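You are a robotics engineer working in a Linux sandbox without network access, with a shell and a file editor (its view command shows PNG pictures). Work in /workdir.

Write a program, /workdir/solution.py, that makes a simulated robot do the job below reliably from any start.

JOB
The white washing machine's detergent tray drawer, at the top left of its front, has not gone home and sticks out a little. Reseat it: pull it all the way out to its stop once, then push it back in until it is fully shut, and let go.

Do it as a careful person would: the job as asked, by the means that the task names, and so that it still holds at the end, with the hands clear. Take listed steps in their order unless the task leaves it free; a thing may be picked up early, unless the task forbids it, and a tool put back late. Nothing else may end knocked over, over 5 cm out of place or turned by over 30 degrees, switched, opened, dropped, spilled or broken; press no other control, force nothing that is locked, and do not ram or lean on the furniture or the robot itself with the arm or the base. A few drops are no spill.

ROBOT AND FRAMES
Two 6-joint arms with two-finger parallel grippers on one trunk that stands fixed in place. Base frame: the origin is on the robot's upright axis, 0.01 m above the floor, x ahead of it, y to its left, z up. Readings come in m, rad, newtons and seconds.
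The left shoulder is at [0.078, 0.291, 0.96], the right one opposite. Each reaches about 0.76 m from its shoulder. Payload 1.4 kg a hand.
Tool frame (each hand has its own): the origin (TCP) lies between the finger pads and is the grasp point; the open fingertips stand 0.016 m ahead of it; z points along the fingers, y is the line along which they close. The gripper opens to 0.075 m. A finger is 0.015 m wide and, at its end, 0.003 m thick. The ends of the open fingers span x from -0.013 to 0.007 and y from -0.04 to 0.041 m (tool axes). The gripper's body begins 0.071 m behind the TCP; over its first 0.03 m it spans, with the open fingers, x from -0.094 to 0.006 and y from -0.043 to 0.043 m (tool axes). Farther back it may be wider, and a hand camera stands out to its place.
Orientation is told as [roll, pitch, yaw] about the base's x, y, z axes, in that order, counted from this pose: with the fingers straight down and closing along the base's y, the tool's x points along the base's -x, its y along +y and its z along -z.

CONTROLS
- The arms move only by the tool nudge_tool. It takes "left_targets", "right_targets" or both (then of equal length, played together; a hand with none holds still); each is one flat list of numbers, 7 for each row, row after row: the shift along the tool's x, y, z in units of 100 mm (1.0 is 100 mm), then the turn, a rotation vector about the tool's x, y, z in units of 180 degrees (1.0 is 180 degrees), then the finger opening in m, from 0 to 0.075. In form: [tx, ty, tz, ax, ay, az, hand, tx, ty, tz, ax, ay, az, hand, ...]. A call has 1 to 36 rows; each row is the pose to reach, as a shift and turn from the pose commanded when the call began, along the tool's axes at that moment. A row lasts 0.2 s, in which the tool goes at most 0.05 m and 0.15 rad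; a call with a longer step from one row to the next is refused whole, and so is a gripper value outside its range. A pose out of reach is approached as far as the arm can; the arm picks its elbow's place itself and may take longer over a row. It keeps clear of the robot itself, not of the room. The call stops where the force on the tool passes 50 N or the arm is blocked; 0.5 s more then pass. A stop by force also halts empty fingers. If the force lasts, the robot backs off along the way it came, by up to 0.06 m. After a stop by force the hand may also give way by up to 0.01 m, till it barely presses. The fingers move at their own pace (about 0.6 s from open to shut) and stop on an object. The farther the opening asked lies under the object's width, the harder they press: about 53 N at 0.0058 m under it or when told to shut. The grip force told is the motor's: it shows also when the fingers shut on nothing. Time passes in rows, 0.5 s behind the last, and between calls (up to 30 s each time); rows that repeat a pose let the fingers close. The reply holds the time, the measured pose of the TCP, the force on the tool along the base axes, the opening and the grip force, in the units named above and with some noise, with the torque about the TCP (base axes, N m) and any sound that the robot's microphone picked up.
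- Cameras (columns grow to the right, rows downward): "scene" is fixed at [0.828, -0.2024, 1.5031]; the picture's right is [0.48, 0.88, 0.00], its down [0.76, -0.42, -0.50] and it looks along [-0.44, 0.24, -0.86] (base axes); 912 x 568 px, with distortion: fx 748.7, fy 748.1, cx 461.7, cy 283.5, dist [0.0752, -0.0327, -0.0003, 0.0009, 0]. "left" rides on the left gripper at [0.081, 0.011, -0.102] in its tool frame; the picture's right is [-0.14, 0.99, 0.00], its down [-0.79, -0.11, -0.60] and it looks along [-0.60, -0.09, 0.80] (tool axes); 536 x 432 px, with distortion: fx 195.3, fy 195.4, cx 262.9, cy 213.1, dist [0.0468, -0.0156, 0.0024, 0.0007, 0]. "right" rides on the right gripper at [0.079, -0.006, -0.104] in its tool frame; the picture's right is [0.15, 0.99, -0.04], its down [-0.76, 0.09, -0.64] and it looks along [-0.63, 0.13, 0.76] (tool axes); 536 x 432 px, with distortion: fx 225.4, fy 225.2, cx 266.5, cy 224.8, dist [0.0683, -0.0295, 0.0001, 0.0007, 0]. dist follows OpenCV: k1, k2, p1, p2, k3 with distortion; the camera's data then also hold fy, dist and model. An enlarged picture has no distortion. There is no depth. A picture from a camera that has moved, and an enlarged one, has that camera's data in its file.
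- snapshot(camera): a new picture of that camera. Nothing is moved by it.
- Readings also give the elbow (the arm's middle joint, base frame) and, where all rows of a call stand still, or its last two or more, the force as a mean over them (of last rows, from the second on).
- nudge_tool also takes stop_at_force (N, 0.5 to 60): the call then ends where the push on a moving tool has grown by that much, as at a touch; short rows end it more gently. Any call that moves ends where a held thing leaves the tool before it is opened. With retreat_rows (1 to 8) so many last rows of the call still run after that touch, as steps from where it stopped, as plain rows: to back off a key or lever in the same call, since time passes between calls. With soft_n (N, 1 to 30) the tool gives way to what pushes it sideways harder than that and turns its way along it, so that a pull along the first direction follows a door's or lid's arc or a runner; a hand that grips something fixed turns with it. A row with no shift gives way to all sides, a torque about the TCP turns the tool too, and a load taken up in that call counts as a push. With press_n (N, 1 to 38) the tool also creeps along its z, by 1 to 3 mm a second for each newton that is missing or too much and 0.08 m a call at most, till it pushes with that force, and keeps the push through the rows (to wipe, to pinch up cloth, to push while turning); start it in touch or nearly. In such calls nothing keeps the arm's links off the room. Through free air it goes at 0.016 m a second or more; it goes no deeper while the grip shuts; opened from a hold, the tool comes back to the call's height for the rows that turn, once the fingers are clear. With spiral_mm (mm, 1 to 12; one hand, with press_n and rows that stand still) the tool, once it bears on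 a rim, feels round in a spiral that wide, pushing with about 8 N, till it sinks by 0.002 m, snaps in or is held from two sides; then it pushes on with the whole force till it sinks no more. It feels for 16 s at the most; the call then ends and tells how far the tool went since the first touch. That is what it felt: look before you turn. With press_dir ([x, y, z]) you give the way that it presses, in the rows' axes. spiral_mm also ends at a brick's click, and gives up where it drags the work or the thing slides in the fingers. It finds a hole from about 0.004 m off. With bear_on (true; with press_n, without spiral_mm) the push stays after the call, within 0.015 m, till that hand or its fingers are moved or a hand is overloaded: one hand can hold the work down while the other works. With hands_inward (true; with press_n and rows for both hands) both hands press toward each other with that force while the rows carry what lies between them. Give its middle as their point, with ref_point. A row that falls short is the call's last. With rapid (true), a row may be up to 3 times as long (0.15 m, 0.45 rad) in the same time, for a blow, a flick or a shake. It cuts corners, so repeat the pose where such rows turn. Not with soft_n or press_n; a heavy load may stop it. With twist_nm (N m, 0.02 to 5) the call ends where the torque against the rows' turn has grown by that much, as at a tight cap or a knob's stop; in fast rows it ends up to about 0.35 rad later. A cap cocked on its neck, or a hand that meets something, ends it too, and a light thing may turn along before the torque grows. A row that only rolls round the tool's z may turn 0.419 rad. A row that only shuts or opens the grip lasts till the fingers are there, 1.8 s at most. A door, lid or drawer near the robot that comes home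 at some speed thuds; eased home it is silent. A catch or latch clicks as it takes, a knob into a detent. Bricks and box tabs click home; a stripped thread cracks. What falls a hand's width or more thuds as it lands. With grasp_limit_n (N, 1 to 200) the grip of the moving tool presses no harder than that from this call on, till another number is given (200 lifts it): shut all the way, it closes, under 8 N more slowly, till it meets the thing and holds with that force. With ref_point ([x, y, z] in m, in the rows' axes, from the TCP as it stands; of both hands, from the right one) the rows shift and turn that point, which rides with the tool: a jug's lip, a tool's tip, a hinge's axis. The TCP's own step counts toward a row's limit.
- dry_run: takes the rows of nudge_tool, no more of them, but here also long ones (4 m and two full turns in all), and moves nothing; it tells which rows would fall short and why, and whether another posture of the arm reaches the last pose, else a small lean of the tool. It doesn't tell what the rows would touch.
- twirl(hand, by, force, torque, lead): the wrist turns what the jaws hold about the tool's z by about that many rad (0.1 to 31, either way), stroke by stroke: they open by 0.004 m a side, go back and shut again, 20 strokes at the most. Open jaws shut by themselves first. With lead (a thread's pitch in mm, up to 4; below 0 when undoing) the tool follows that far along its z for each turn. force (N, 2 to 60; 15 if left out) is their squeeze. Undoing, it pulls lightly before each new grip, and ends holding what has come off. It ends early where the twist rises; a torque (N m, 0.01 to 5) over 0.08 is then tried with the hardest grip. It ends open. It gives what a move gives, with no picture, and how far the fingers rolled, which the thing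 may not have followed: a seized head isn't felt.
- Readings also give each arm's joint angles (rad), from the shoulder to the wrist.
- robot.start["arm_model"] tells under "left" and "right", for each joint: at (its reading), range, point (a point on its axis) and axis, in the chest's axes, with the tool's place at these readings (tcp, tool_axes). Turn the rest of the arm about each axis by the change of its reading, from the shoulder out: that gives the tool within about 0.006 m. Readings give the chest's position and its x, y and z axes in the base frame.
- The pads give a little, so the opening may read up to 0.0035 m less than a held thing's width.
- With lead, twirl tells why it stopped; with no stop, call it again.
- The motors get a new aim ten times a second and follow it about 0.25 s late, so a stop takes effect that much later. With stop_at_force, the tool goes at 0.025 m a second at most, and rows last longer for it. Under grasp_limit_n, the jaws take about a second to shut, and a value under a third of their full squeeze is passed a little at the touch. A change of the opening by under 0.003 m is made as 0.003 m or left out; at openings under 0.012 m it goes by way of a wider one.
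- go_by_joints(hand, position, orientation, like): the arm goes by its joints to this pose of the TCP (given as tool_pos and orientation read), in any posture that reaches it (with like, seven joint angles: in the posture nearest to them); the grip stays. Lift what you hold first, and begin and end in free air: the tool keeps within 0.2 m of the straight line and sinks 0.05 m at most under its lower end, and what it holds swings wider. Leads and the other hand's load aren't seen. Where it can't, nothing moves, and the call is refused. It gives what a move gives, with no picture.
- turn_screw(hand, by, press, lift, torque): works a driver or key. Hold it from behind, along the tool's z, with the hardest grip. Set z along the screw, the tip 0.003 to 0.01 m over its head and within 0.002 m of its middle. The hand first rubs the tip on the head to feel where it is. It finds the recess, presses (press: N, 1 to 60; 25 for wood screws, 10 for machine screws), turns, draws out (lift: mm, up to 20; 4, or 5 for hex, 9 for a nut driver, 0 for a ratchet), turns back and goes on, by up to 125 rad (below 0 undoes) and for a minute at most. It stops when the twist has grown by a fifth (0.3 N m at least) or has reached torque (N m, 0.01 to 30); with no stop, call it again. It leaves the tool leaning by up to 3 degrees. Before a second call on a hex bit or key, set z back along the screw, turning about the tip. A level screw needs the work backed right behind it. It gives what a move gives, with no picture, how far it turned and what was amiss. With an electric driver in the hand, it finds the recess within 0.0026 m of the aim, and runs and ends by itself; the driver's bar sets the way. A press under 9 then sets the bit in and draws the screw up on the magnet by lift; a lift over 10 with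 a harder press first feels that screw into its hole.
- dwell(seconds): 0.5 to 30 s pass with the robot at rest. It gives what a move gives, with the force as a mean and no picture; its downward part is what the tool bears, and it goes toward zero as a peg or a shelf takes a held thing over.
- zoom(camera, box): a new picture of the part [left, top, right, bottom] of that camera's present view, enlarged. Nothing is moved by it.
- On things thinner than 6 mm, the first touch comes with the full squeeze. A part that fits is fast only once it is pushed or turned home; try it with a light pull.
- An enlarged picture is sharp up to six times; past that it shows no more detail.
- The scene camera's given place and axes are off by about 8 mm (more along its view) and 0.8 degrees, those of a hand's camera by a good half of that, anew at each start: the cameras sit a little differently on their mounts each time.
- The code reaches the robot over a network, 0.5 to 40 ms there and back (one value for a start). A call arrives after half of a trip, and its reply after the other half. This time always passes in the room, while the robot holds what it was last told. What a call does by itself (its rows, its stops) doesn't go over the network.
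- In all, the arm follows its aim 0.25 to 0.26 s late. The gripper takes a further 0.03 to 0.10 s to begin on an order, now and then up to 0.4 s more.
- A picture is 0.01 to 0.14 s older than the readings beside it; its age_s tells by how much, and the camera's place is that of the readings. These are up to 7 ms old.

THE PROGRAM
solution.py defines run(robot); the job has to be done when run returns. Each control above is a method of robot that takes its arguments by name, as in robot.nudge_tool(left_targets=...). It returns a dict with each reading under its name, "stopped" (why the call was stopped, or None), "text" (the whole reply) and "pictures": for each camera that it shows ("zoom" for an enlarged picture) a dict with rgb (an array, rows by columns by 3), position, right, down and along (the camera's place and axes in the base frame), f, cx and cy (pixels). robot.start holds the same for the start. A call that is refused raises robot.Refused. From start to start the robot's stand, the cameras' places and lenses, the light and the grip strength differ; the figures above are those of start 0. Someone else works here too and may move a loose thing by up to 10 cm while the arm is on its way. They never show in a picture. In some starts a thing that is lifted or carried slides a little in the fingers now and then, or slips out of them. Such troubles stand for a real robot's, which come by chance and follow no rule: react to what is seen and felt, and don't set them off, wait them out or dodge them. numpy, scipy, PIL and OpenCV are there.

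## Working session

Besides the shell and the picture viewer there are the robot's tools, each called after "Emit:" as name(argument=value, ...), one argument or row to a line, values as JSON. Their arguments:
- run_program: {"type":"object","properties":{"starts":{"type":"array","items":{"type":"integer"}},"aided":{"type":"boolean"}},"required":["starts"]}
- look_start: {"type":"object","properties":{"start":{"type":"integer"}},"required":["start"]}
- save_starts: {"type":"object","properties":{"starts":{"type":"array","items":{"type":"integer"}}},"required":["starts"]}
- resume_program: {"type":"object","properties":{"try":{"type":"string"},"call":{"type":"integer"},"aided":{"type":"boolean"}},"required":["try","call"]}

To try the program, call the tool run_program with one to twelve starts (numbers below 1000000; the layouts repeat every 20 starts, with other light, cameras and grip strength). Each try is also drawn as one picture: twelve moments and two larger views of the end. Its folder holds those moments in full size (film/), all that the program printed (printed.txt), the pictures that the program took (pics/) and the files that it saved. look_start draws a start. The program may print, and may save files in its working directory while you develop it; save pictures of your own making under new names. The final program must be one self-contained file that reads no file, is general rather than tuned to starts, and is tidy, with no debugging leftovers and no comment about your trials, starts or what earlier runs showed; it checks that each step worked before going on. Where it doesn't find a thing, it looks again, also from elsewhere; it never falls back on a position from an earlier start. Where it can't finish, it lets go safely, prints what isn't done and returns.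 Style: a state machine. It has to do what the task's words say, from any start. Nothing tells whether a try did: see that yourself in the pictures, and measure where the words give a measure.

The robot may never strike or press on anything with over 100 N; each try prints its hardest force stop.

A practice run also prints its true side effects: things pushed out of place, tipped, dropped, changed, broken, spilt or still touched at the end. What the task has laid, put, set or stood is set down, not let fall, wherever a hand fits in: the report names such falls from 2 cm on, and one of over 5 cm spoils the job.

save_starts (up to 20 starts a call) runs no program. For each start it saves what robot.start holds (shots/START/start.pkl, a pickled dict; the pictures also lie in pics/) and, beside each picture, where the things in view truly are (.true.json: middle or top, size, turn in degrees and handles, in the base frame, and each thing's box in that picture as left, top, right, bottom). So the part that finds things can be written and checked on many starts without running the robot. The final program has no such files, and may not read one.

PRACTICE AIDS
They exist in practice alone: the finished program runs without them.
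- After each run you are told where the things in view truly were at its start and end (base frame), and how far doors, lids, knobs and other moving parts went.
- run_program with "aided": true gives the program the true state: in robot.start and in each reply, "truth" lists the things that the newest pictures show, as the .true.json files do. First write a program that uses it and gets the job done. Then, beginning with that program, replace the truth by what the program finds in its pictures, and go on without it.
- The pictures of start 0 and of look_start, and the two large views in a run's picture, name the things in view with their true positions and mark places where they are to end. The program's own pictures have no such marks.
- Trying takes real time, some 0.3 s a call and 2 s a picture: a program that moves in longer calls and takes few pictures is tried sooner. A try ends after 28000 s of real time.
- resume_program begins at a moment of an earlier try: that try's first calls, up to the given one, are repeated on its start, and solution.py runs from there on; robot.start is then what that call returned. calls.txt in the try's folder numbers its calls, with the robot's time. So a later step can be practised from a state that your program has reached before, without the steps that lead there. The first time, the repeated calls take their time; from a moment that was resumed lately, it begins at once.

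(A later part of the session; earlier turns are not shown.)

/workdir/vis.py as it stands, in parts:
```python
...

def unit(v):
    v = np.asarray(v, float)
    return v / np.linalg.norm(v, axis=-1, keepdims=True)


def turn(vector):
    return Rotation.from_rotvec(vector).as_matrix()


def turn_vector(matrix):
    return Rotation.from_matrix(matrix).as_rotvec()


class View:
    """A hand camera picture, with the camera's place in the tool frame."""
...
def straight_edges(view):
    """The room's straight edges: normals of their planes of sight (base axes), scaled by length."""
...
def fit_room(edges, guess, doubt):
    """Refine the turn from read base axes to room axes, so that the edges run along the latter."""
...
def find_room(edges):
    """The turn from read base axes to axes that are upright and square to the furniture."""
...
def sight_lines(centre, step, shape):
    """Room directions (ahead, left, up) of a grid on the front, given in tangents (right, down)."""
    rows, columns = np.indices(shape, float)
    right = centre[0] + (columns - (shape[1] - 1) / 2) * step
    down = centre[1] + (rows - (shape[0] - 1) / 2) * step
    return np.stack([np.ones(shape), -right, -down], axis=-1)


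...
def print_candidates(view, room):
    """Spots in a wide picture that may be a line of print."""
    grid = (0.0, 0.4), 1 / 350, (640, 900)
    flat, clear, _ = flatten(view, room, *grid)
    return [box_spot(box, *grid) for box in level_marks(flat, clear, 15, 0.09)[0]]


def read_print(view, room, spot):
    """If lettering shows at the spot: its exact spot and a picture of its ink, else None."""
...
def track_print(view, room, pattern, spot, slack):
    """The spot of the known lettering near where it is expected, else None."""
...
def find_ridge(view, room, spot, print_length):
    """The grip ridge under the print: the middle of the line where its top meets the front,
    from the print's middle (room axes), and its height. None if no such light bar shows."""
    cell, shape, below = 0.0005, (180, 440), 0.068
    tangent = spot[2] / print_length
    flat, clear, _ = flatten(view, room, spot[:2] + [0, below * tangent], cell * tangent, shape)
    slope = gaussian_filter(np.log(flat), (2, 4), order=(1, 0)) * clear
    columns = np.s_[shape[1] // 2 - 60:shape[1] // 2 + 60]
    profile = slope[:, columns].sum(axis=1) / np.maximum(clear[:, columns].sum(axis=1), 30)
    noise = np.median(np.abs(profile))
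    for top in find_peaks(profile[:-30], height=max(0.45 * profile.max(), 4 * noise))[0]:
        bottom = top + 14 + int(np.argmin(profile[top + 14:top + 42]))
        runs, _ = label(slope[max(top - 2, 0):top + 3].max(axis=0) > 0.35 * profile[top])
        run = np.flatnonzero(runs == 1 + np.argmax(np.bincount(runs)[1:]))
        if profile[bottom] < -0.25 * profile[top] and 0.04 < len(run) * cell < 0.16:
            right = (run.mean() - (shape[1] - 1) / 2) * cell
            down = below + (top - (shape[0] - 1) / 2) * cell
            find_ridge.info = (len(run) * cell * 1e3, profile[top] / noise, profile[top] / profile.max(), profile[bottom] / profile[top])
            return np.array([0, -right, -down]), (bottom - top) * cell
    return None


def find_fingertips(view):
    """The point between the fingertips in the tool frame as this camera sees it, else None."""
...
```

```bash
cd /workdir; cat > head.py <<'E'
"""Reseat the washing machine's detergent drawer: out to its stop once, then fully shut.

The right hand does the job and its camera does the seeing. The room's straight edges tell how
the hand is truly turned, the lettering on the drawer's front serves as a range mark, and the
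grip ridge under it is pinched from above and below. Both ends of the travel are found by feel.

"Room axes" are (into the machine, to the left, up). A "spot" is where the lettering shows when
the front is seen square on: (right, down, length), each divided by the distance to the front.
"""
from enum import Enum, auto

import cv2
import numpy as np
from scipy.ndimage import gaussian_filter, label
from scipy.optimize import least_squares
from scipy.signal import find_peaks
from scipy.spatial.transform import Rotation

UP = np.array([0.0, 0.0, 1.0])
FINGERS_DOWN = np.diag([-1.0, 1.0, -1.0])
TIP_AHEAD = 0.016           # fingertips ahead of the TCP
TIP_THICKNESS = 0.004       # of a finger just behind its end
ROW_SECONDS = 0.2
MOST_ROWS = 34              # moving rows in a call; two more let the arm settle

LOOKOUT = np.array([0.30, 0.04, -0.03])     # TCP from the shoulder's upright axis, when looking around
LOOKOUT_HEADING, LOOKOUT_PITCH = 0.45, 0.55
LOOKS = ((0.0, 0.0), (0.35, 0.0), (-0.35, 0.0),             # (swing about the shoulder, drop)
         (0.15, 0.08), (-0.15, 0.08), (0.5, 0.08), (-0.7, 0.04))

PRINT_PIXELS = 160          # length of the lettering in its stored picture
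PRINT_SHAPE = (48, 184)

OPENING = 0.028             # of the fingers on their way to the ridge
TIP_OVER_RIDGE = 0.005      # where the upper fingertip meets the front to grip
PRESS_OVER_RIDGE = 0.024    # where the shut fingertips meet it to press
HELD_GAPS = (0.008, 0.021)  # finger gaps that mean the ridge is held
LEAST_STROKE, MOST_STROKE = 0.07, 0.25
LEAST_SEATING, MOST_SEATING = 0.006, 0.06   # how much deeper than it was found the drawer goes
STOP_FORCE = 8.0            # over the sliding force, to tell the outer stop
SEAT_FORCE = 14.0           # over the sliding force, to press the drawer home
MOST_FORCE = 38.0


E
cat > tail.py <<'E'


def hand_axes(heading, pitch):
    """Tool axes with the fingers one above the other, pointing along heading and pitch down."""
    ahead = np.array([np.cos(heading), np.sin(heading), 0.0])
    z = ahead * np.cos(pitch) - UP * np.sin(pitch)
    y = -ahead * np.sin(pitch) - UP * np.cos(pitch)
    return np.column_stack([np.cross(y, z), y, z])


class Arm:
    """The right arm: its latest readings, its moves, its reach and its camera."""

    def __init__(self, robot):
        self.robot = robot
        self.model = {key: np.array(value, float) for key, value in robot.start["arm_model"]["right"].items()}
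        self.chest = np.array(robot.start["chest position"], float)
        self.chest_axes = np.array(robot.start["chest axes"], float).T
        self.read(robot.start)
        self.opening = min(self.gap, 0.075)

    def read(self, reply):
        self.tcp = np.array(reply["right_tool_pos"], float)
        self.axes = Rotation.from_euler("xyz", reply["right_orientation"]).as_matrix() @ FINGERS_DOWN
        self.force = np.array(reply["right_wrist_force"], float)
        self.gap = float(reply["right_finger_gap"])
        self.stopped = reply["stopped"]
        self.fell_short = "out of reach" in reply["text"]

    def shift(self, way=(0, 0, 0), speed=0.1, opening=None, axes=None, touch=None):
        """Shift the commanded pose along the base axes; with touch, end at that rise of force."""
        if opening is not None:
            self.opening = opening
        way = self.axes.T @ np.asarray(way, float)
        twist = np.zeros(3) if axes is None else turn_vector(self.axes.T @ axes)
        count = max(np.linalg.norm(way) / (speed * ROW_SECONDS), np.linalg.norm(twist) / 0.12, 1)
        count = min(int(np.ceil(count)), MOST_ROWS)
        shares = np.minimum(np.arange(1, count + 3) / count, 1)
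        rows = np.column_stack([np.outer(shares, way * 10), np.outer(shares, twist / np.pi),
                                np.full(len(shares), self.opening)])
        options = {} if touch is None else {"stop_at_force": float(touch)}
        self.read(self.robot.nudge_tool(right_targets=rows.ravel().tolist(), **options))

    def go(self, position, axes=None, **options):
        """Go through free air to a pose; True if the hand got there."""
        self.shift(position - self.tcp, axes=axes, **options)
        return np.linalg.norm(position - self.tcp) < 0.025

    def view(self):
        picture = self.robot.snapshot(camera="right")["pictures"]["right"]
        return View(picture, self.tcp, self.axes, self.gap)

    def enlarge(self, view, room, spot):
        """An enlarged picture of the lettering at a spot of the view, and of what is under it."""
        corners = sight_lines(spot[:2] + [0, 0.45 * spot[2]], 2.2 * spot[2], (2, 2))
        pixels = view.pixels(corners.reshape(-1, 3) @ room @ view.axes)
        size = np.array(view.gray.shape[::-1])
        low = np.clip(pixels.min(axis=0), 0, size - 40)
        high = np.clip(pixels.max(axis=0), low + 40, size)
        picture = self.robot.zoom(camera="right", box=[int(v) for v in (*low, *high)])["pictures"]["zoom"]
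        return View(picture, self.tcp, self.axes, self.gap)

    def shoulder(self):
        """The point on the shoulder's upright axis at the height of the chest."""
        return self.chest + self.chest_axes @ (self.model["point"][0] * [1, 1, 0])

    def pose_at(self, joints):
        model = self.model
        turned, moved = np.eye(3), np.zeros(3)
        for step, point in zip(turn(model["axis"] * (joints - model["at"])[:, None]), model["point"]):
            moved = moved + turned @ (point - step @ point)
            turned = turned @ step
        return (self.chest + self.chest_axes @ (turned @ model["tcp"] + moved),
                self.chest_axes @ turned @ model["tool_axes"].T)

    def shortfall(self, position, axes):
        """By how much the arm misses a pose if every joint keeps clear of its ends."""
        low, high = self.model["range"].T
        free = high > low
        margin = np.array([0.1, 0.05, 0.0, 0.15, 0.07, 0.1, 0.05])
        bounds = (low + margin)[free], (high - margin)[free]

        def miss(angles):
            joints = self.model["at"].copy()
            joints[free] = angles
            place, turned = self.pose_at(joints)
            return np.r_[place - position, 0.2 * turn_vector(turned @ axes.T)]

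        guess = np.clip(self.model["at"][free], bounds[0] + 0.01, bounds[1] - 0.01)
        return np.linalg.norm(least_squares(miss, guess, bounds=bounds, max_nfev=40).fun)


class Drawer:
    """What the camera has told of the drawer's front."""

    def __init__(self, room, pattern):
        self.room = room                # turns read base axes into true room axes
        self.pattern = pattern
        self.heading = np.arctan2(room[0, 1], room[0, 0])
        self.print_length = None
        self.middle = None              # of the lettering, in the frame of the arm's readings
        self.ridge = None               # middle of its upper edge, from that middle, in room axes

    @property
    def level(self):
        """Turns a way in room axes into a way for the TCP."""
        return turn(self.heading * UP)

    @property
    def inward(self):
        return self.level[:, 0]

    def from_tcp(self, view, spot, print_length):
        """The way from the TCP to the lettering's middle, in room axes."""
        return self.room @ view.axes @ view.eye + np.array([1, -spot[0], -spot[1]]) * print_length / spot[2]

    def expected_spot(self, view):
        ahead, left, up = self.level.T @ (self.middle - view.tcp) - self.room @ view.axes @ view.eye
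        return np.array([-left, -up, self.print_length]) / max(ahead, 0.05)

    def sight(self, view, slack=0.12):
        """Find the lettering in a view and note its place; returns its spot or None."""
        spot = track_print(view, self.room, self.pattern, self.expected_spot(view), slack)
        if spot is None:
            tracked = (track_print(view, self.room, self.pattern, other, 0.2)
                       for other in print_candidates(view, self.room)[:3])
            spot = next((found for found in tracked if found is not None), None)
        if spot is not None:
            self.middle = view.tcp + self.level @ self.from_tcp(view, spot, self.print_length)
        return spot

    def triangulate(self, sightings, heading_doubt):
        """Fit the lettering's length and the runner's heading to (view, spot) pairs; returns the worst miss."""
        def places(x):
            return np.array([view.tcp + turn(x[0] * UP) @ self.from_tcp(view, spot, x[1])
                             for view, spot in sightings])

        def misses(x):
            return ((places(x) - places(x).mean(axis=0)) * [1, 1, 0.3]).ravel()

        fit = least_squares(lambda x: np.r_[misses(x) / 0.001, (x[0] - self.heading) / heading_doubt],
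                            [self.heading, 0.1]).x
        self.heading, self.print_length = fit
        self.middle = places(fit)[-1]
        return np.abs(misses(fit)).max()


class State(Enum):
    SEARCH = auto()
    SURVEY = auto()
    REACH = auto()
    GRIP = auto()
    PULL = auto()
    PUSH = auto()
    RELEASE = auto()
    PRESS = auto()
    CHECK = auto()
    WITHDRAW = auto()
    END = auto()


class Feel(Enum):
    SLIDES = auto()
    FIRM = auto()
    LOST = auto()


class Unable(Exception):
    """The job can't go on; the text tells why."""


class Reseat:
    """The state machine. Each state's method does its step, checks it and returns the next state."""

    MOST_VISITS = {State.SEARCH: 2 * len(LOOKS), State.SURVEY: 5, State.REACH: 7, State.PRESS: 4}

    def __init__(self, robot):
        self.robot = robot
        self.arm = Arm(robot)
        self.visits = dict.fromkeys(State, 0)
        self.drawer = None
        self.grip_axes = None
        self.tip_sightings = []
        self.found_at = None        # the lettering's place before the drawer was touched
        self.slipped_at = None      # how far out the drawer stood when it last pulled free of the grip
        self.sliding_force = 6.0
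        self.missed_grips = 0
        self.pulled_out = False
        self.shut = False

    def run(self):
        state = State.SEARCH
        while state is not State.END:
            self.visits[state] += 1
            try:
                if self.visits[state] > self.MOST_VISITS.get(state, np.inf):
                    raise Unable(f"the step '{state.name.lower()}' failed again and again")
                state = getattr(self, state.name.lower())()
            except (Unable, self.robot.Refused, ValueError, cv2.error) as reason:
                print(f"Giving up: {reason}")
                state = State.END if state is State.WITHDRAW else State.WITHDRAW
        if not self.pulled_out:
            print("Not done: the drawer has not been pulled out to its stop.")
        if not self.shut:
            print("Not done: the drawer has not been shut.")
        else:
            print("Done: the drawer was pulled out to its stop and is shut.")

    # States

    def search(self):
        """Look for lettering with a grip ridge under it; each visit looks from another place."""
        arm = self.arm
        swing, drop = LOOKS[(self.visits[State.SEARCH] - 1) % len(LOOKS)]
        arm.go(arm.shoulder() + turn(swing * UP) @ LOOKOUT - drop * UP,
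               hand_axes(LOOKOUT_HEADING + swing, LOOKOUT_PITCH), opening=OPENING)
        view = arm.view()
        edges = straight_edges(view)
        if len(edges) < 10:
            return State.SEARCH
        rooms = turn(np.outer(np.arange(4) * np.pi / 2, UP)) @ find_room(edges)
        facing = rooms[:, 0] @ view.axes @ view.mount[:, 2]
        for room in rooms[np.argsort(-facing)[:2]]:
            for spot in print_candidates(view, room)[:4]:
                enlarged = arm.enlarge(view, room, spot)
                lettering = read_print(enlarged, room, spot)
                if lettering is not None:
                    self.drawer = self.take_range(enlarged, edges, room, *lettering)
                    return State.SEARCH if self.drawer is None else State.SURVEY
        return State.SEARCH

    def survey(self):
        """Come nearer in the grip's attitude and measure the front, the ridge and the fingertips."""
        arm, drawer = self.arm, self.drawer
        self.choose_attitude(nearest=-0.16, farthest=0.04)
        views, ridges = [], []
        for clearance, height in ((0.15, 0.025), (0.11, 0.015), (0.075, 0.01), (0.045, 0.01)):
            arm.go(self.tcp_for(clearance, height), self.grip_axes)
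            view = arm.view()
            spot = drawer.sight(view, slack=0.25)
            if spot is None:
                return State.SEARCH
            views.append((view, spot))
            if 0.06 < clearance < 0.13:
                ridges.append((arm.enlarge(view, drawer.room, spot), spot))
            if len(views) == 3:
                drawer.triangulate(views, heading_doubt=0.03)
        edges = np.vstack([straight_edges(view) for view, _ in views])
        drawer.room = fit_room(edges, drawer.room, doubt=0.03)
        sightings = self.track_again(views)
        if len(sightings) < 3 or drawer.triangulate(sightings, heading_doubt=0.1) > 0.004:
            return State.SEARCH
        ridges = [find_ridge(view, drawer.room, spot, drawer.print_length)
                  for view, spot in self.track_again(ridges) + sightings[1:3]]
        ridges = [ridge for ridge in ridges if ridge is not None]
        if not ridges:
            return State.SEARCH
        drawer.ridge = np.array([0, ridges[0][1], np.median([ridge[2] for ridge in ridges])])
        tips = (find_fingertips(view) for view, _ in views)
        self.tip_sightings += [tip for tip in tips if tip is not None]
        if self.found_at is None:
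            self.found_at = drawer.middle.copy()
        return State.PRESS if self.pulled_out else State.REACH

    def reach(self):
        """Steer by the camera till the upper fingertip rests on the front, just over the ridge."""
        arm, drawer = self.arm, self.drawer
        free_force = self.push_along(drawer.inward)
        for _ in range(25):
            ahead, left, up = self.tip_to_front(TIP_OVER_RIDGE)
            if ahead < 0.02 and abs(up) > 0.0045:
                arm.shift(drawer.level @ [ahead - 0.045, 0, 0])
                return State.REACH if self.look() else State.SEARCH
            step = float(np.clip(0.45 * ahead, 0.003, 0.03))
            arm.shift(drawer.level @ [step, left * (ahead > 0.015), 0.8 * up], speed=0.03)
            if not self.look():
                return State.RELEASE
            left_over = self.tip_to_front(TIP_OVER_RIDGE)[0]
            pressing = self.push_along(drawer.inward) - free_force > 6
            if left_over > 0.018:
                free_force = self.push_along(drawer.inward)
            elif left_over > 0.008 and pressing:
                return State.RELEASE
            elif left_over < -0.006 or pressing or (left_over < 0.005 and ahead - left_over < 0.5 * step):
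                return State.GRIP
        return State.RELEASE

    def grip(self):
        """Pinch the ridge, following up so that the slanted upper finger stays at the front."""
        arm, inward = self.arm, self.drawer.inward
        arm.shift(inward * 0.001 * (2 + self.missed_grips), opening=0.02)
        arm.shift(inward * 0.001, opening=0.0)
        if self.holding():
            return State.PULL
        self.missed_grips += 1
        return State.RELEASE

    def pull(self):
        """Draw the drawer out till it stands firm against a pull."""
        arm, drawer = self.arm, self.drawer
        outward, hold = -drawer.inward, drawer.middle - arm.tcp
        feel = self.lean(outward, self.stop_force(), gripping=True)
        while feel is Feel.SLIDES and self.drawn() < MOST_STROKE:
            if self.stroke(outward, 0.04) or not self.holding():
                drawer.middle = arm.tcp + hold
                feel = self.lean(outward, self.stop_force(), gripping=True)
            if feel is not Feel.LOST:
                drawer.middle = arm.tcp + hold
        if feel is Feel.LOST:
            return State.RELEASE
        if not LEAST_STROKE < self.drawn() < MOST_STROKE:
            raise Unable(f"no outer stop where one can be; the drawer came {self.drawn():.3f} m")
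        self.pulled_out = True
        print(f"The drawer met its stop after {self.drawn():.3f} m.")
        return State.PUSH

    def push(self):
        """Slide the drawer back by its ridge and ease it home."""
        arm, drawer = self.arm, self.drawer
        hold = drawer.middle - arm.tcp
        self.ease_off(-drawer.inward)
        feel = self.lean(drawer.inward, self.seat_force(), gripping=True)
        while feel is Feel.SLIDES and self.drawn() > -MOST_SEATING:
            if self.stroke(drawer.inward, 0.04) or not self.holding():
                drawer.middle = arm.tcp + hold
                feel = self.lean(drawer.inward, self.seat_force(), gripping=True)
            drawer.middle = arm.tcp + hold
        return State.RELEASE

    def release(self):
        """Let go, back away and see where the drawer stands."""
        self.let_go(0.045)
        if not self.look():
            return State.SEARCH
        if not self.pulled_out and self.drawn() > LEAST_STROKE:
            # Pulling free of the grip twice at the same place also shows the stop.
            self.pulled_out = self.slipped_at is not None and abs(self.drawn() - self.slipped_at) < 0.004
            self.slipped_at = self.drawn()
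        return State.PRESS if self.pulled_out else State.REACH

    def press(self):
        """Press the front home with the shut fingertips, which can't drag it when they leave."""
        arm, drawer = self.arm, self.drawer
        arm.shift(opening=0.0)
        for clearance in (0.03, 0.016):
            arm.go(self.tcp_for(clearance, PRESS_OVER_RIDGE), speed=0.05)
            if not self.look():
                return State.RELEASE
        hold = drawer.middle - self.tcp_for(0.0, PRESS_OVER_RIDGE)
        feel = Feel.SLIDES
        while feel is Feel.SLIDES and self.drawn() > -MOST_SEATING:
            halted = self.stroke(drawer.inward, 0.03)
            drawer.middle = arm.tcp + hold
            if halted:
                feel = self.lean(drawer.inward, self.seat_force(), gripping=False)
        if feel is not Feel.FIRM:
            return State.RELEASE
        self.ease_off(drawer.inward)
        return State.CHECK

    def check(self):
        """See that the drawer stands deeper than it was found, and stays there untouched."""
        seen = self.look()
        pressed = self.drawn()
        self.arm.shift(-0.045 * self.drawer.inward, speed=0.05)
        if not self.look():
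            return State.SEARCH
        sprang_back = seen and self.drawn() > pressed + 0.005
        if sprang_back or self.drawn() > -LEAST_SEATING:
            return State.PRESS
        self.shut = True
        print(f"The drawer is home, {-self.drawn():.3f} m deeper than it was found.")
        return State.WITHDRAW

    def withdraw(self):
        """Take the hand well clear of the machine."""
        if self.found_at is not None:
            if self.tip_to_front(0.0)[0] < 0.025:
                self.let_go(0.03)
            clearance = self.tip_to_front(0.0)[0]
            self.arm.shift(self.drawer.level @ [min(clearance - 0.14, 0), 0, 0.04], opening=OPENING)
        return State.END

    # Seeing

    def take_range(self, first, edges, room, spot, pattern):
        """Step toward the lettering, whose growth tells its distance; a Drawer if it is on one."""
        arm = self.arm
        sight = unit([1, -spot[0], -spot[1]]) @ room
        arm.shift(0.09 * sight, touch=25)
        view = arm.view()
        rooms = turn(np.outer(np.arange(4) * np.pi / 2, UP)) @ find_room(np.vstack([edges, straight_edges(view)]))
        room = rooms[np.argmax(rooms[:, 0] @ room[0])]
        ahead, left, up = room @ sight
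        lettering = read_print(first, room, np.array([-left / ahead, -up / ahead, spot[2]]))
        if lettering is None:
            return None
        spot, pattern = lettering
        guess = spot * [1, 1, 1.25]
        second = arm.enlarge(view, room, guess)
        nearer = track_print(second, room, pattern, guess, slack=0.2)
        if nearer is None:
            return None
        drawer = Drawer(room, pattern)
        drawer.triangulate([(first, spot), (second, nearer)], heading_doubt=0.01)
        if not 0.03 < drawer.print_length < 0.18 or np.linalg.norm(drawer.middle - arm.shoulder()) > 0.9:
            return None
        drawer.ridge = find_ridge(second, room, nearer, drawer.print_length)
        return None if drawer.ridge is None else drawer

    def track_again(self, sightings):
        """The same (view, spot) pairs under the latest room axes."""
        drawer = self.drawer
        again = [(view, track_print(view, drawer.room, drawer.pattern, spot, 0.1)) for view, spot in sightings]
        return [(view, spot) for view, spot in again if spot is not None]

    def look(self):
        """Refresh the drawer's place from a new picture; False if it doesn't show in two."""
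        return any(self.drawer.sight(self.arm.view()) is not None for _ in range(2))

    # Geometry

    def choose_attitude(self, nearest, farthest):
        """Take the flattest, squarest grip with which the arm can follow the ridge that far."""
        drawer = self.drawer
        ridge = drawer.middle + drawer.level @ drawer.ridge + (self.drawn() - TIP_AHEAD) * drawer.inward
        choices = [(heading, pitch) for heading in (0, -8, 8, -16) for pitch in range(14, 33, 3)]
        least = np.inf
        for heading, pitch in sorted(choices, key=lambda choice: choice[1] + 0.6 * abs(choice[0])):
            axes = drawer.room.T @ hand_axes(np.radians(heading), np.radians(pitch))
            short = max(self.arm.shortfall(ridge + depth * drawer.inward, axes) for depth in (nearest, farthest))
            if short < least - 0.001:
                least, self.grip_axes = short, axes
            if short < 0.001:
                return

    def drawn(self):
        """How much farther out the drawer stands than it was found."""
        return 0.0 if self.found_at is None else (self.found_at - self.drawer.middle) @ self.drawer.inward

    def tcp_for(self, clearance, height, axes=None):
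        """The TCP's place that puts the upper fingertip so far before the front and over the ridge."""
        drawer = self.drawer
        axes = self.grip_axes if axes is None else axes
        between = np.median(self.tip_sightings, axis=0) if self.tip_sightings else [0, 0, TIP_AHEAD]
        tip = drawer.room @ axes @ (between - np.array([0, self.arm.gap / 2, 0]))
        return drawer.middle + drawer.level @ (drawer.ridge + [-clearance, 0, height] - tip)

    def tip_to_front(self, height):
        """The way, in room axes, from the upper fingertip to the front at that height over the ridge."""
        return self.drawer.level.T @ (self.tcp_for(0.0, height, self.arm.axes) - self.arm.tcp)

    # Feeling

    def holding(self):
        return HELD_GAPS[0] < self.arm.gap < HELD_GAPS[1]

    def push_along(self, way):
        return -self.arm.force @ way

    def stop_force(self):
        """The pull that shows the outer stop; where none can be yet, the drawer is merely stiff."""
        return MOST_FORCE if self.drawn() < LEAST_STROKE else min(self.sliding_force + STOP_FORCE, MOST_FORCE)

    def seat_force(self):
        """The push that shows the drawer home; where it can't be yet, it is merely stiff."""
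        return MOST_FORCE if self.drawn() > -LEAST_SEATING else min(self.sliding_force + SEAT_FORCE, MOST_FORCE)

    def stroke(self, way, length):
        """Slide on slowly; True if something held the hand up."""
        arm = self.arm
        start = arm.tcp
        arm.shift(way * length, speed=0.015, touch=7)
        if arm.stopped or (arm.tcp - start) @ way < length - 0.004:
            return True
        if self.holding():
            self.sliding_force = self.push_along(way)
        return False

    def lean(self, way, force, gripping):
        """Build up force in small steps till it is reached, the hand moves on or the ridge is lost."""
        arm = self.arm
        start = arm.tcp
        for _ in range(20):
            if gripping and not self.holding():
                return Feel.LOST
            if (arm.tcp - start) @ way > 0.008:
                return Feel.SLIDES
            if self.push_along(way) >= force:
                return Feel.FIRM
            arm.shift(way * 0.003)
            if arm.fell_short:
                break
        return Feel.LOST

    def ease_off(self, way):
        """Take the commanded pose back till the hand hardly pushes that way any more."""
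        for _ in range(8):
            excess = self.push_along(way) - 3
            if excess < 0:
                return
            self.arm.shift(-way * np.clip(excess * 0.0005, 0.0015, 0.008), speed=0.03)

    def let_go(self, clearance):
        """Unload the hand, open it and back straight away from the front."""
        arm, inward = self.arm, self.drawer.inward
        self.ease_off(-inward)
        self.ease_off(inward)
        if self.holding():
            arm.shift(opening=arm.gap + 0.006)
            arm.shift(-0.003 * inward, opening=OPENING)
        arm.shift(inward * min(self.tip_to_front(0.0)[0] - clearance, -0.015), speed=0.04)
        arm.shift(opening=OPENING)


def run(robot):
    Reseat(robot).run()
E
python3 - <<'E'
import re
v=open('vis.py').read()
v=v[v.index('def unit'):]
v=re.sub(r'\n *(track_print\.score|find_ridge\.info) = [^\n]*','',v)
v=v.replace("""from the print's middle (room axes), and its height. None""","""from the print's middle (room axes). None""").replace("return np.array([0, -right, -down]), (bottom - top) * cell","return np.array([0, -right, -down])")
open('main.py','w').write(open('head.py').read()+v+open('tail.py').read())
E
rm head.py tail.py
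cat > devlog.py <<'E'


# ---- development logging ----
def _wrap():
    import pickle
    np.set_printoptions(precision=1, suppress=True, linewidth=200)
    L = open('dev.txt', 'w'); job = {}; pics = []
    def out(*a): print(*a, file=L, flush=True)
    for st in State:
        n = st.name.lower()
        if hasattr(Reseat, n):
            def mk(f, n):
                def g(self):
                    job['j'] = self; out('==', n); r = f(self); d = self.drawer
                    if n in ('search', 'survey') and d is not None:
                        out('  L %.1f head %.1f' % (d.print_length*1e3, np.degrees(d.heading)), 'mid', d.middle*1e3, 'ridge', d.ridge*1e3, 'tips', len(self.tip_sightings), np.median(self.tip_sightings or [[0,0,0]],axis=0)*1e3,
                            'att', None if self.grip_axes is None else np.degrees(np.arcsin((d.room@self.grip_axes)[1:,2])))
                    return r
                return g
            setattr(Reseat, n, mk(getattr(Reseat, n), n))
    sh, rd = Arm.shift, Arm.read
    def read(self, reply): self.reply = reply; rd(self, reply)
    def shift(self, way=(0,0,0), **kw):
        sh(self, way, **kw); j = job['j']; d = j.drawer; r = self.reply
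        F = d.level.T if d is not None else np.eye(3); o = j.found_at if j.found_at is not None else np.zeros(3)
        now = [x['now'] for x in r.get('truth', []) if 'drawer' in x['name']]
        out('  t', r['t'], 'cmd', F@np.array(way)*1e3, 'pos', F@(self.tcp-o)*1e3, 'F', F@self.force, 'gap %.1f' % (self.gap*1e3), *now, (self.stopped or '')[31:66], 'SHORT '+r['text'][r['text'].find('out of reach'):][:160] if self.fell_short else '', r.get('heard', ''))
    Arm.shift, Arm.read = shift, read
    lk = Reseat.look
    def look(self):
        r = lk(self); out('     look', r, 'tip', self.tip_to_front(TIP_OVER_RIDGE)*1e3, 'drawn %.1f' % (self.drawn()*1e3)); return r
    Reseat.look = look
    vi = View.__init__
    def init(self, *a):
        vi(self, *a)
        with open('views.pkl', 'ab') as f: pickle.dump(a, f)
    View.__init__ = init
_wrap()
E
cat main.py devlog.py > solution.py; python3 -c "import main"
```

```text
(no output)
```

Emit:
run_program(
  starts=[0,2,7],
  aided=true,
)

```text
start 0: the program ran to its end; ended at 112 s after 89 calls; force stops 0; side effects: none; picture: runs/010_start0/film.png
truly, at the start (base frame, m): detergent drawer middle [0.713, 0.022, 0.827], slid to 0.0216 (shut 0.0, open 0.162); steel mixing bowl middle [0.717, 0.213, 1.001], turned -143.0 degrees; dish brush middle [0.678, 0.472, 0.965], turned -123.0 degrees
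truly, at the end (base frame, m): detergent drawer middle [0.728, 0.038, 0.827], slid to -0.0 (shut 0.0, open 0.162); steel mixing bowl middle [0.717, 0.213, 1.001], turned -143.0 degrees; dish brush middle [0.678, 0.472, 0.965], turned -123.0 degrees
truly, parts that move: detergent drawer slides from 0 (shut) to 162 (open) mm: 21.6 at the start, -0 to 161.7 on the way, -0 at the end
The drawer met its stop after 0.145 m.
The drawer is home, 0.020 m deeper than it was found.
Done: the drawer was pulled out to its stop and is shut.

start 2: the program ran to its end; ended at 114 s after 90 calls; force stops 0; side effects: none; picture: runs/010_start2/film.png
truly, at the start (base frame, m): detergent drawer middle [0.57, 0.067, 0.823], slid to 0.0212 (shut 0.0, open 0.159); steel mixing bowl middle [0.58, 0.26, 0.994], turned -106.0 degrees; dish brush middle [0.568, 0.51, 0.959], turned -123.0 degrees
truly, at the end (base frame, m): detergent drawer middle [0.586, 0.081, 0.823], slid to -0.0 (shut 0.0, open 0.159); steel mixing bowl middle [0.58, 0.26, 0.994], turned -106.0 degrees; dish brush middle [0.568, 0.51, 0.959], turned -123.0 degrees
truly, parts that move: detergent drawer slides from 0 (shut) to 159 (open) mm: 21.2 at the start, -0 to 158.9 on the way, -0 at the end; washing machine programme dial turns from 0 (shut) to 300 (open) degrees: 0 at the start, 0 to 0 on the way, 0 at the end
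The drawer met its stop after 0.143 m.
The drawer is home, 0.021 m deeper than it was found.
Done: the drawer was pulled out to its stop and is shut.

start 7: the program ran to its end; ended at 150 s after 127 calls; force stops 0; side effects: none; picture: runs/010_start7/film.png
truly, at the start (base frame, m): detergent drawer middle [0.752, -0.003, 0.735], slid to 0.0191 (shut 0.0, open 0.143); dish brush middle [0.698, 0.345, 0.857], turned -152.0 degrees; steel mixing bowl middle [0.792, 0.174, 0.889], turned -94.0 degrees
truly, at the end (base frame, m): detergent drawer middle [0.765, 0.012, 0.735], slid to -0.0 (shut 0.0, open 0.143); dish brush middle [0.698, 0.345, 0.857], turned -152.0 degrees; steel mixing bowl middle [0.792, 0.174, 0.889], turned -94.0 degrees
truly, parts that move: detergent drawer slides from 0 (shut) to 143 (open) mm: 19.1 at the start, -0 to 142.9 on the way, -0 at the end; washing machine programme dial turns from 0 (shut) to 300 (open) degrees: 0 at the start, 0 to 0 on the way, 0 at the end; right sink cupboard door turns from 0 (shut) to 88 (open) degrees: 0 at the start, 0 to 0 on the way, 0 at the end
The drawer met its stop after 0.129 m.
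The drawer is home, 0.018 m deeper than it was found.
Done: the drawer was pulled out to its stop and is shut.
```

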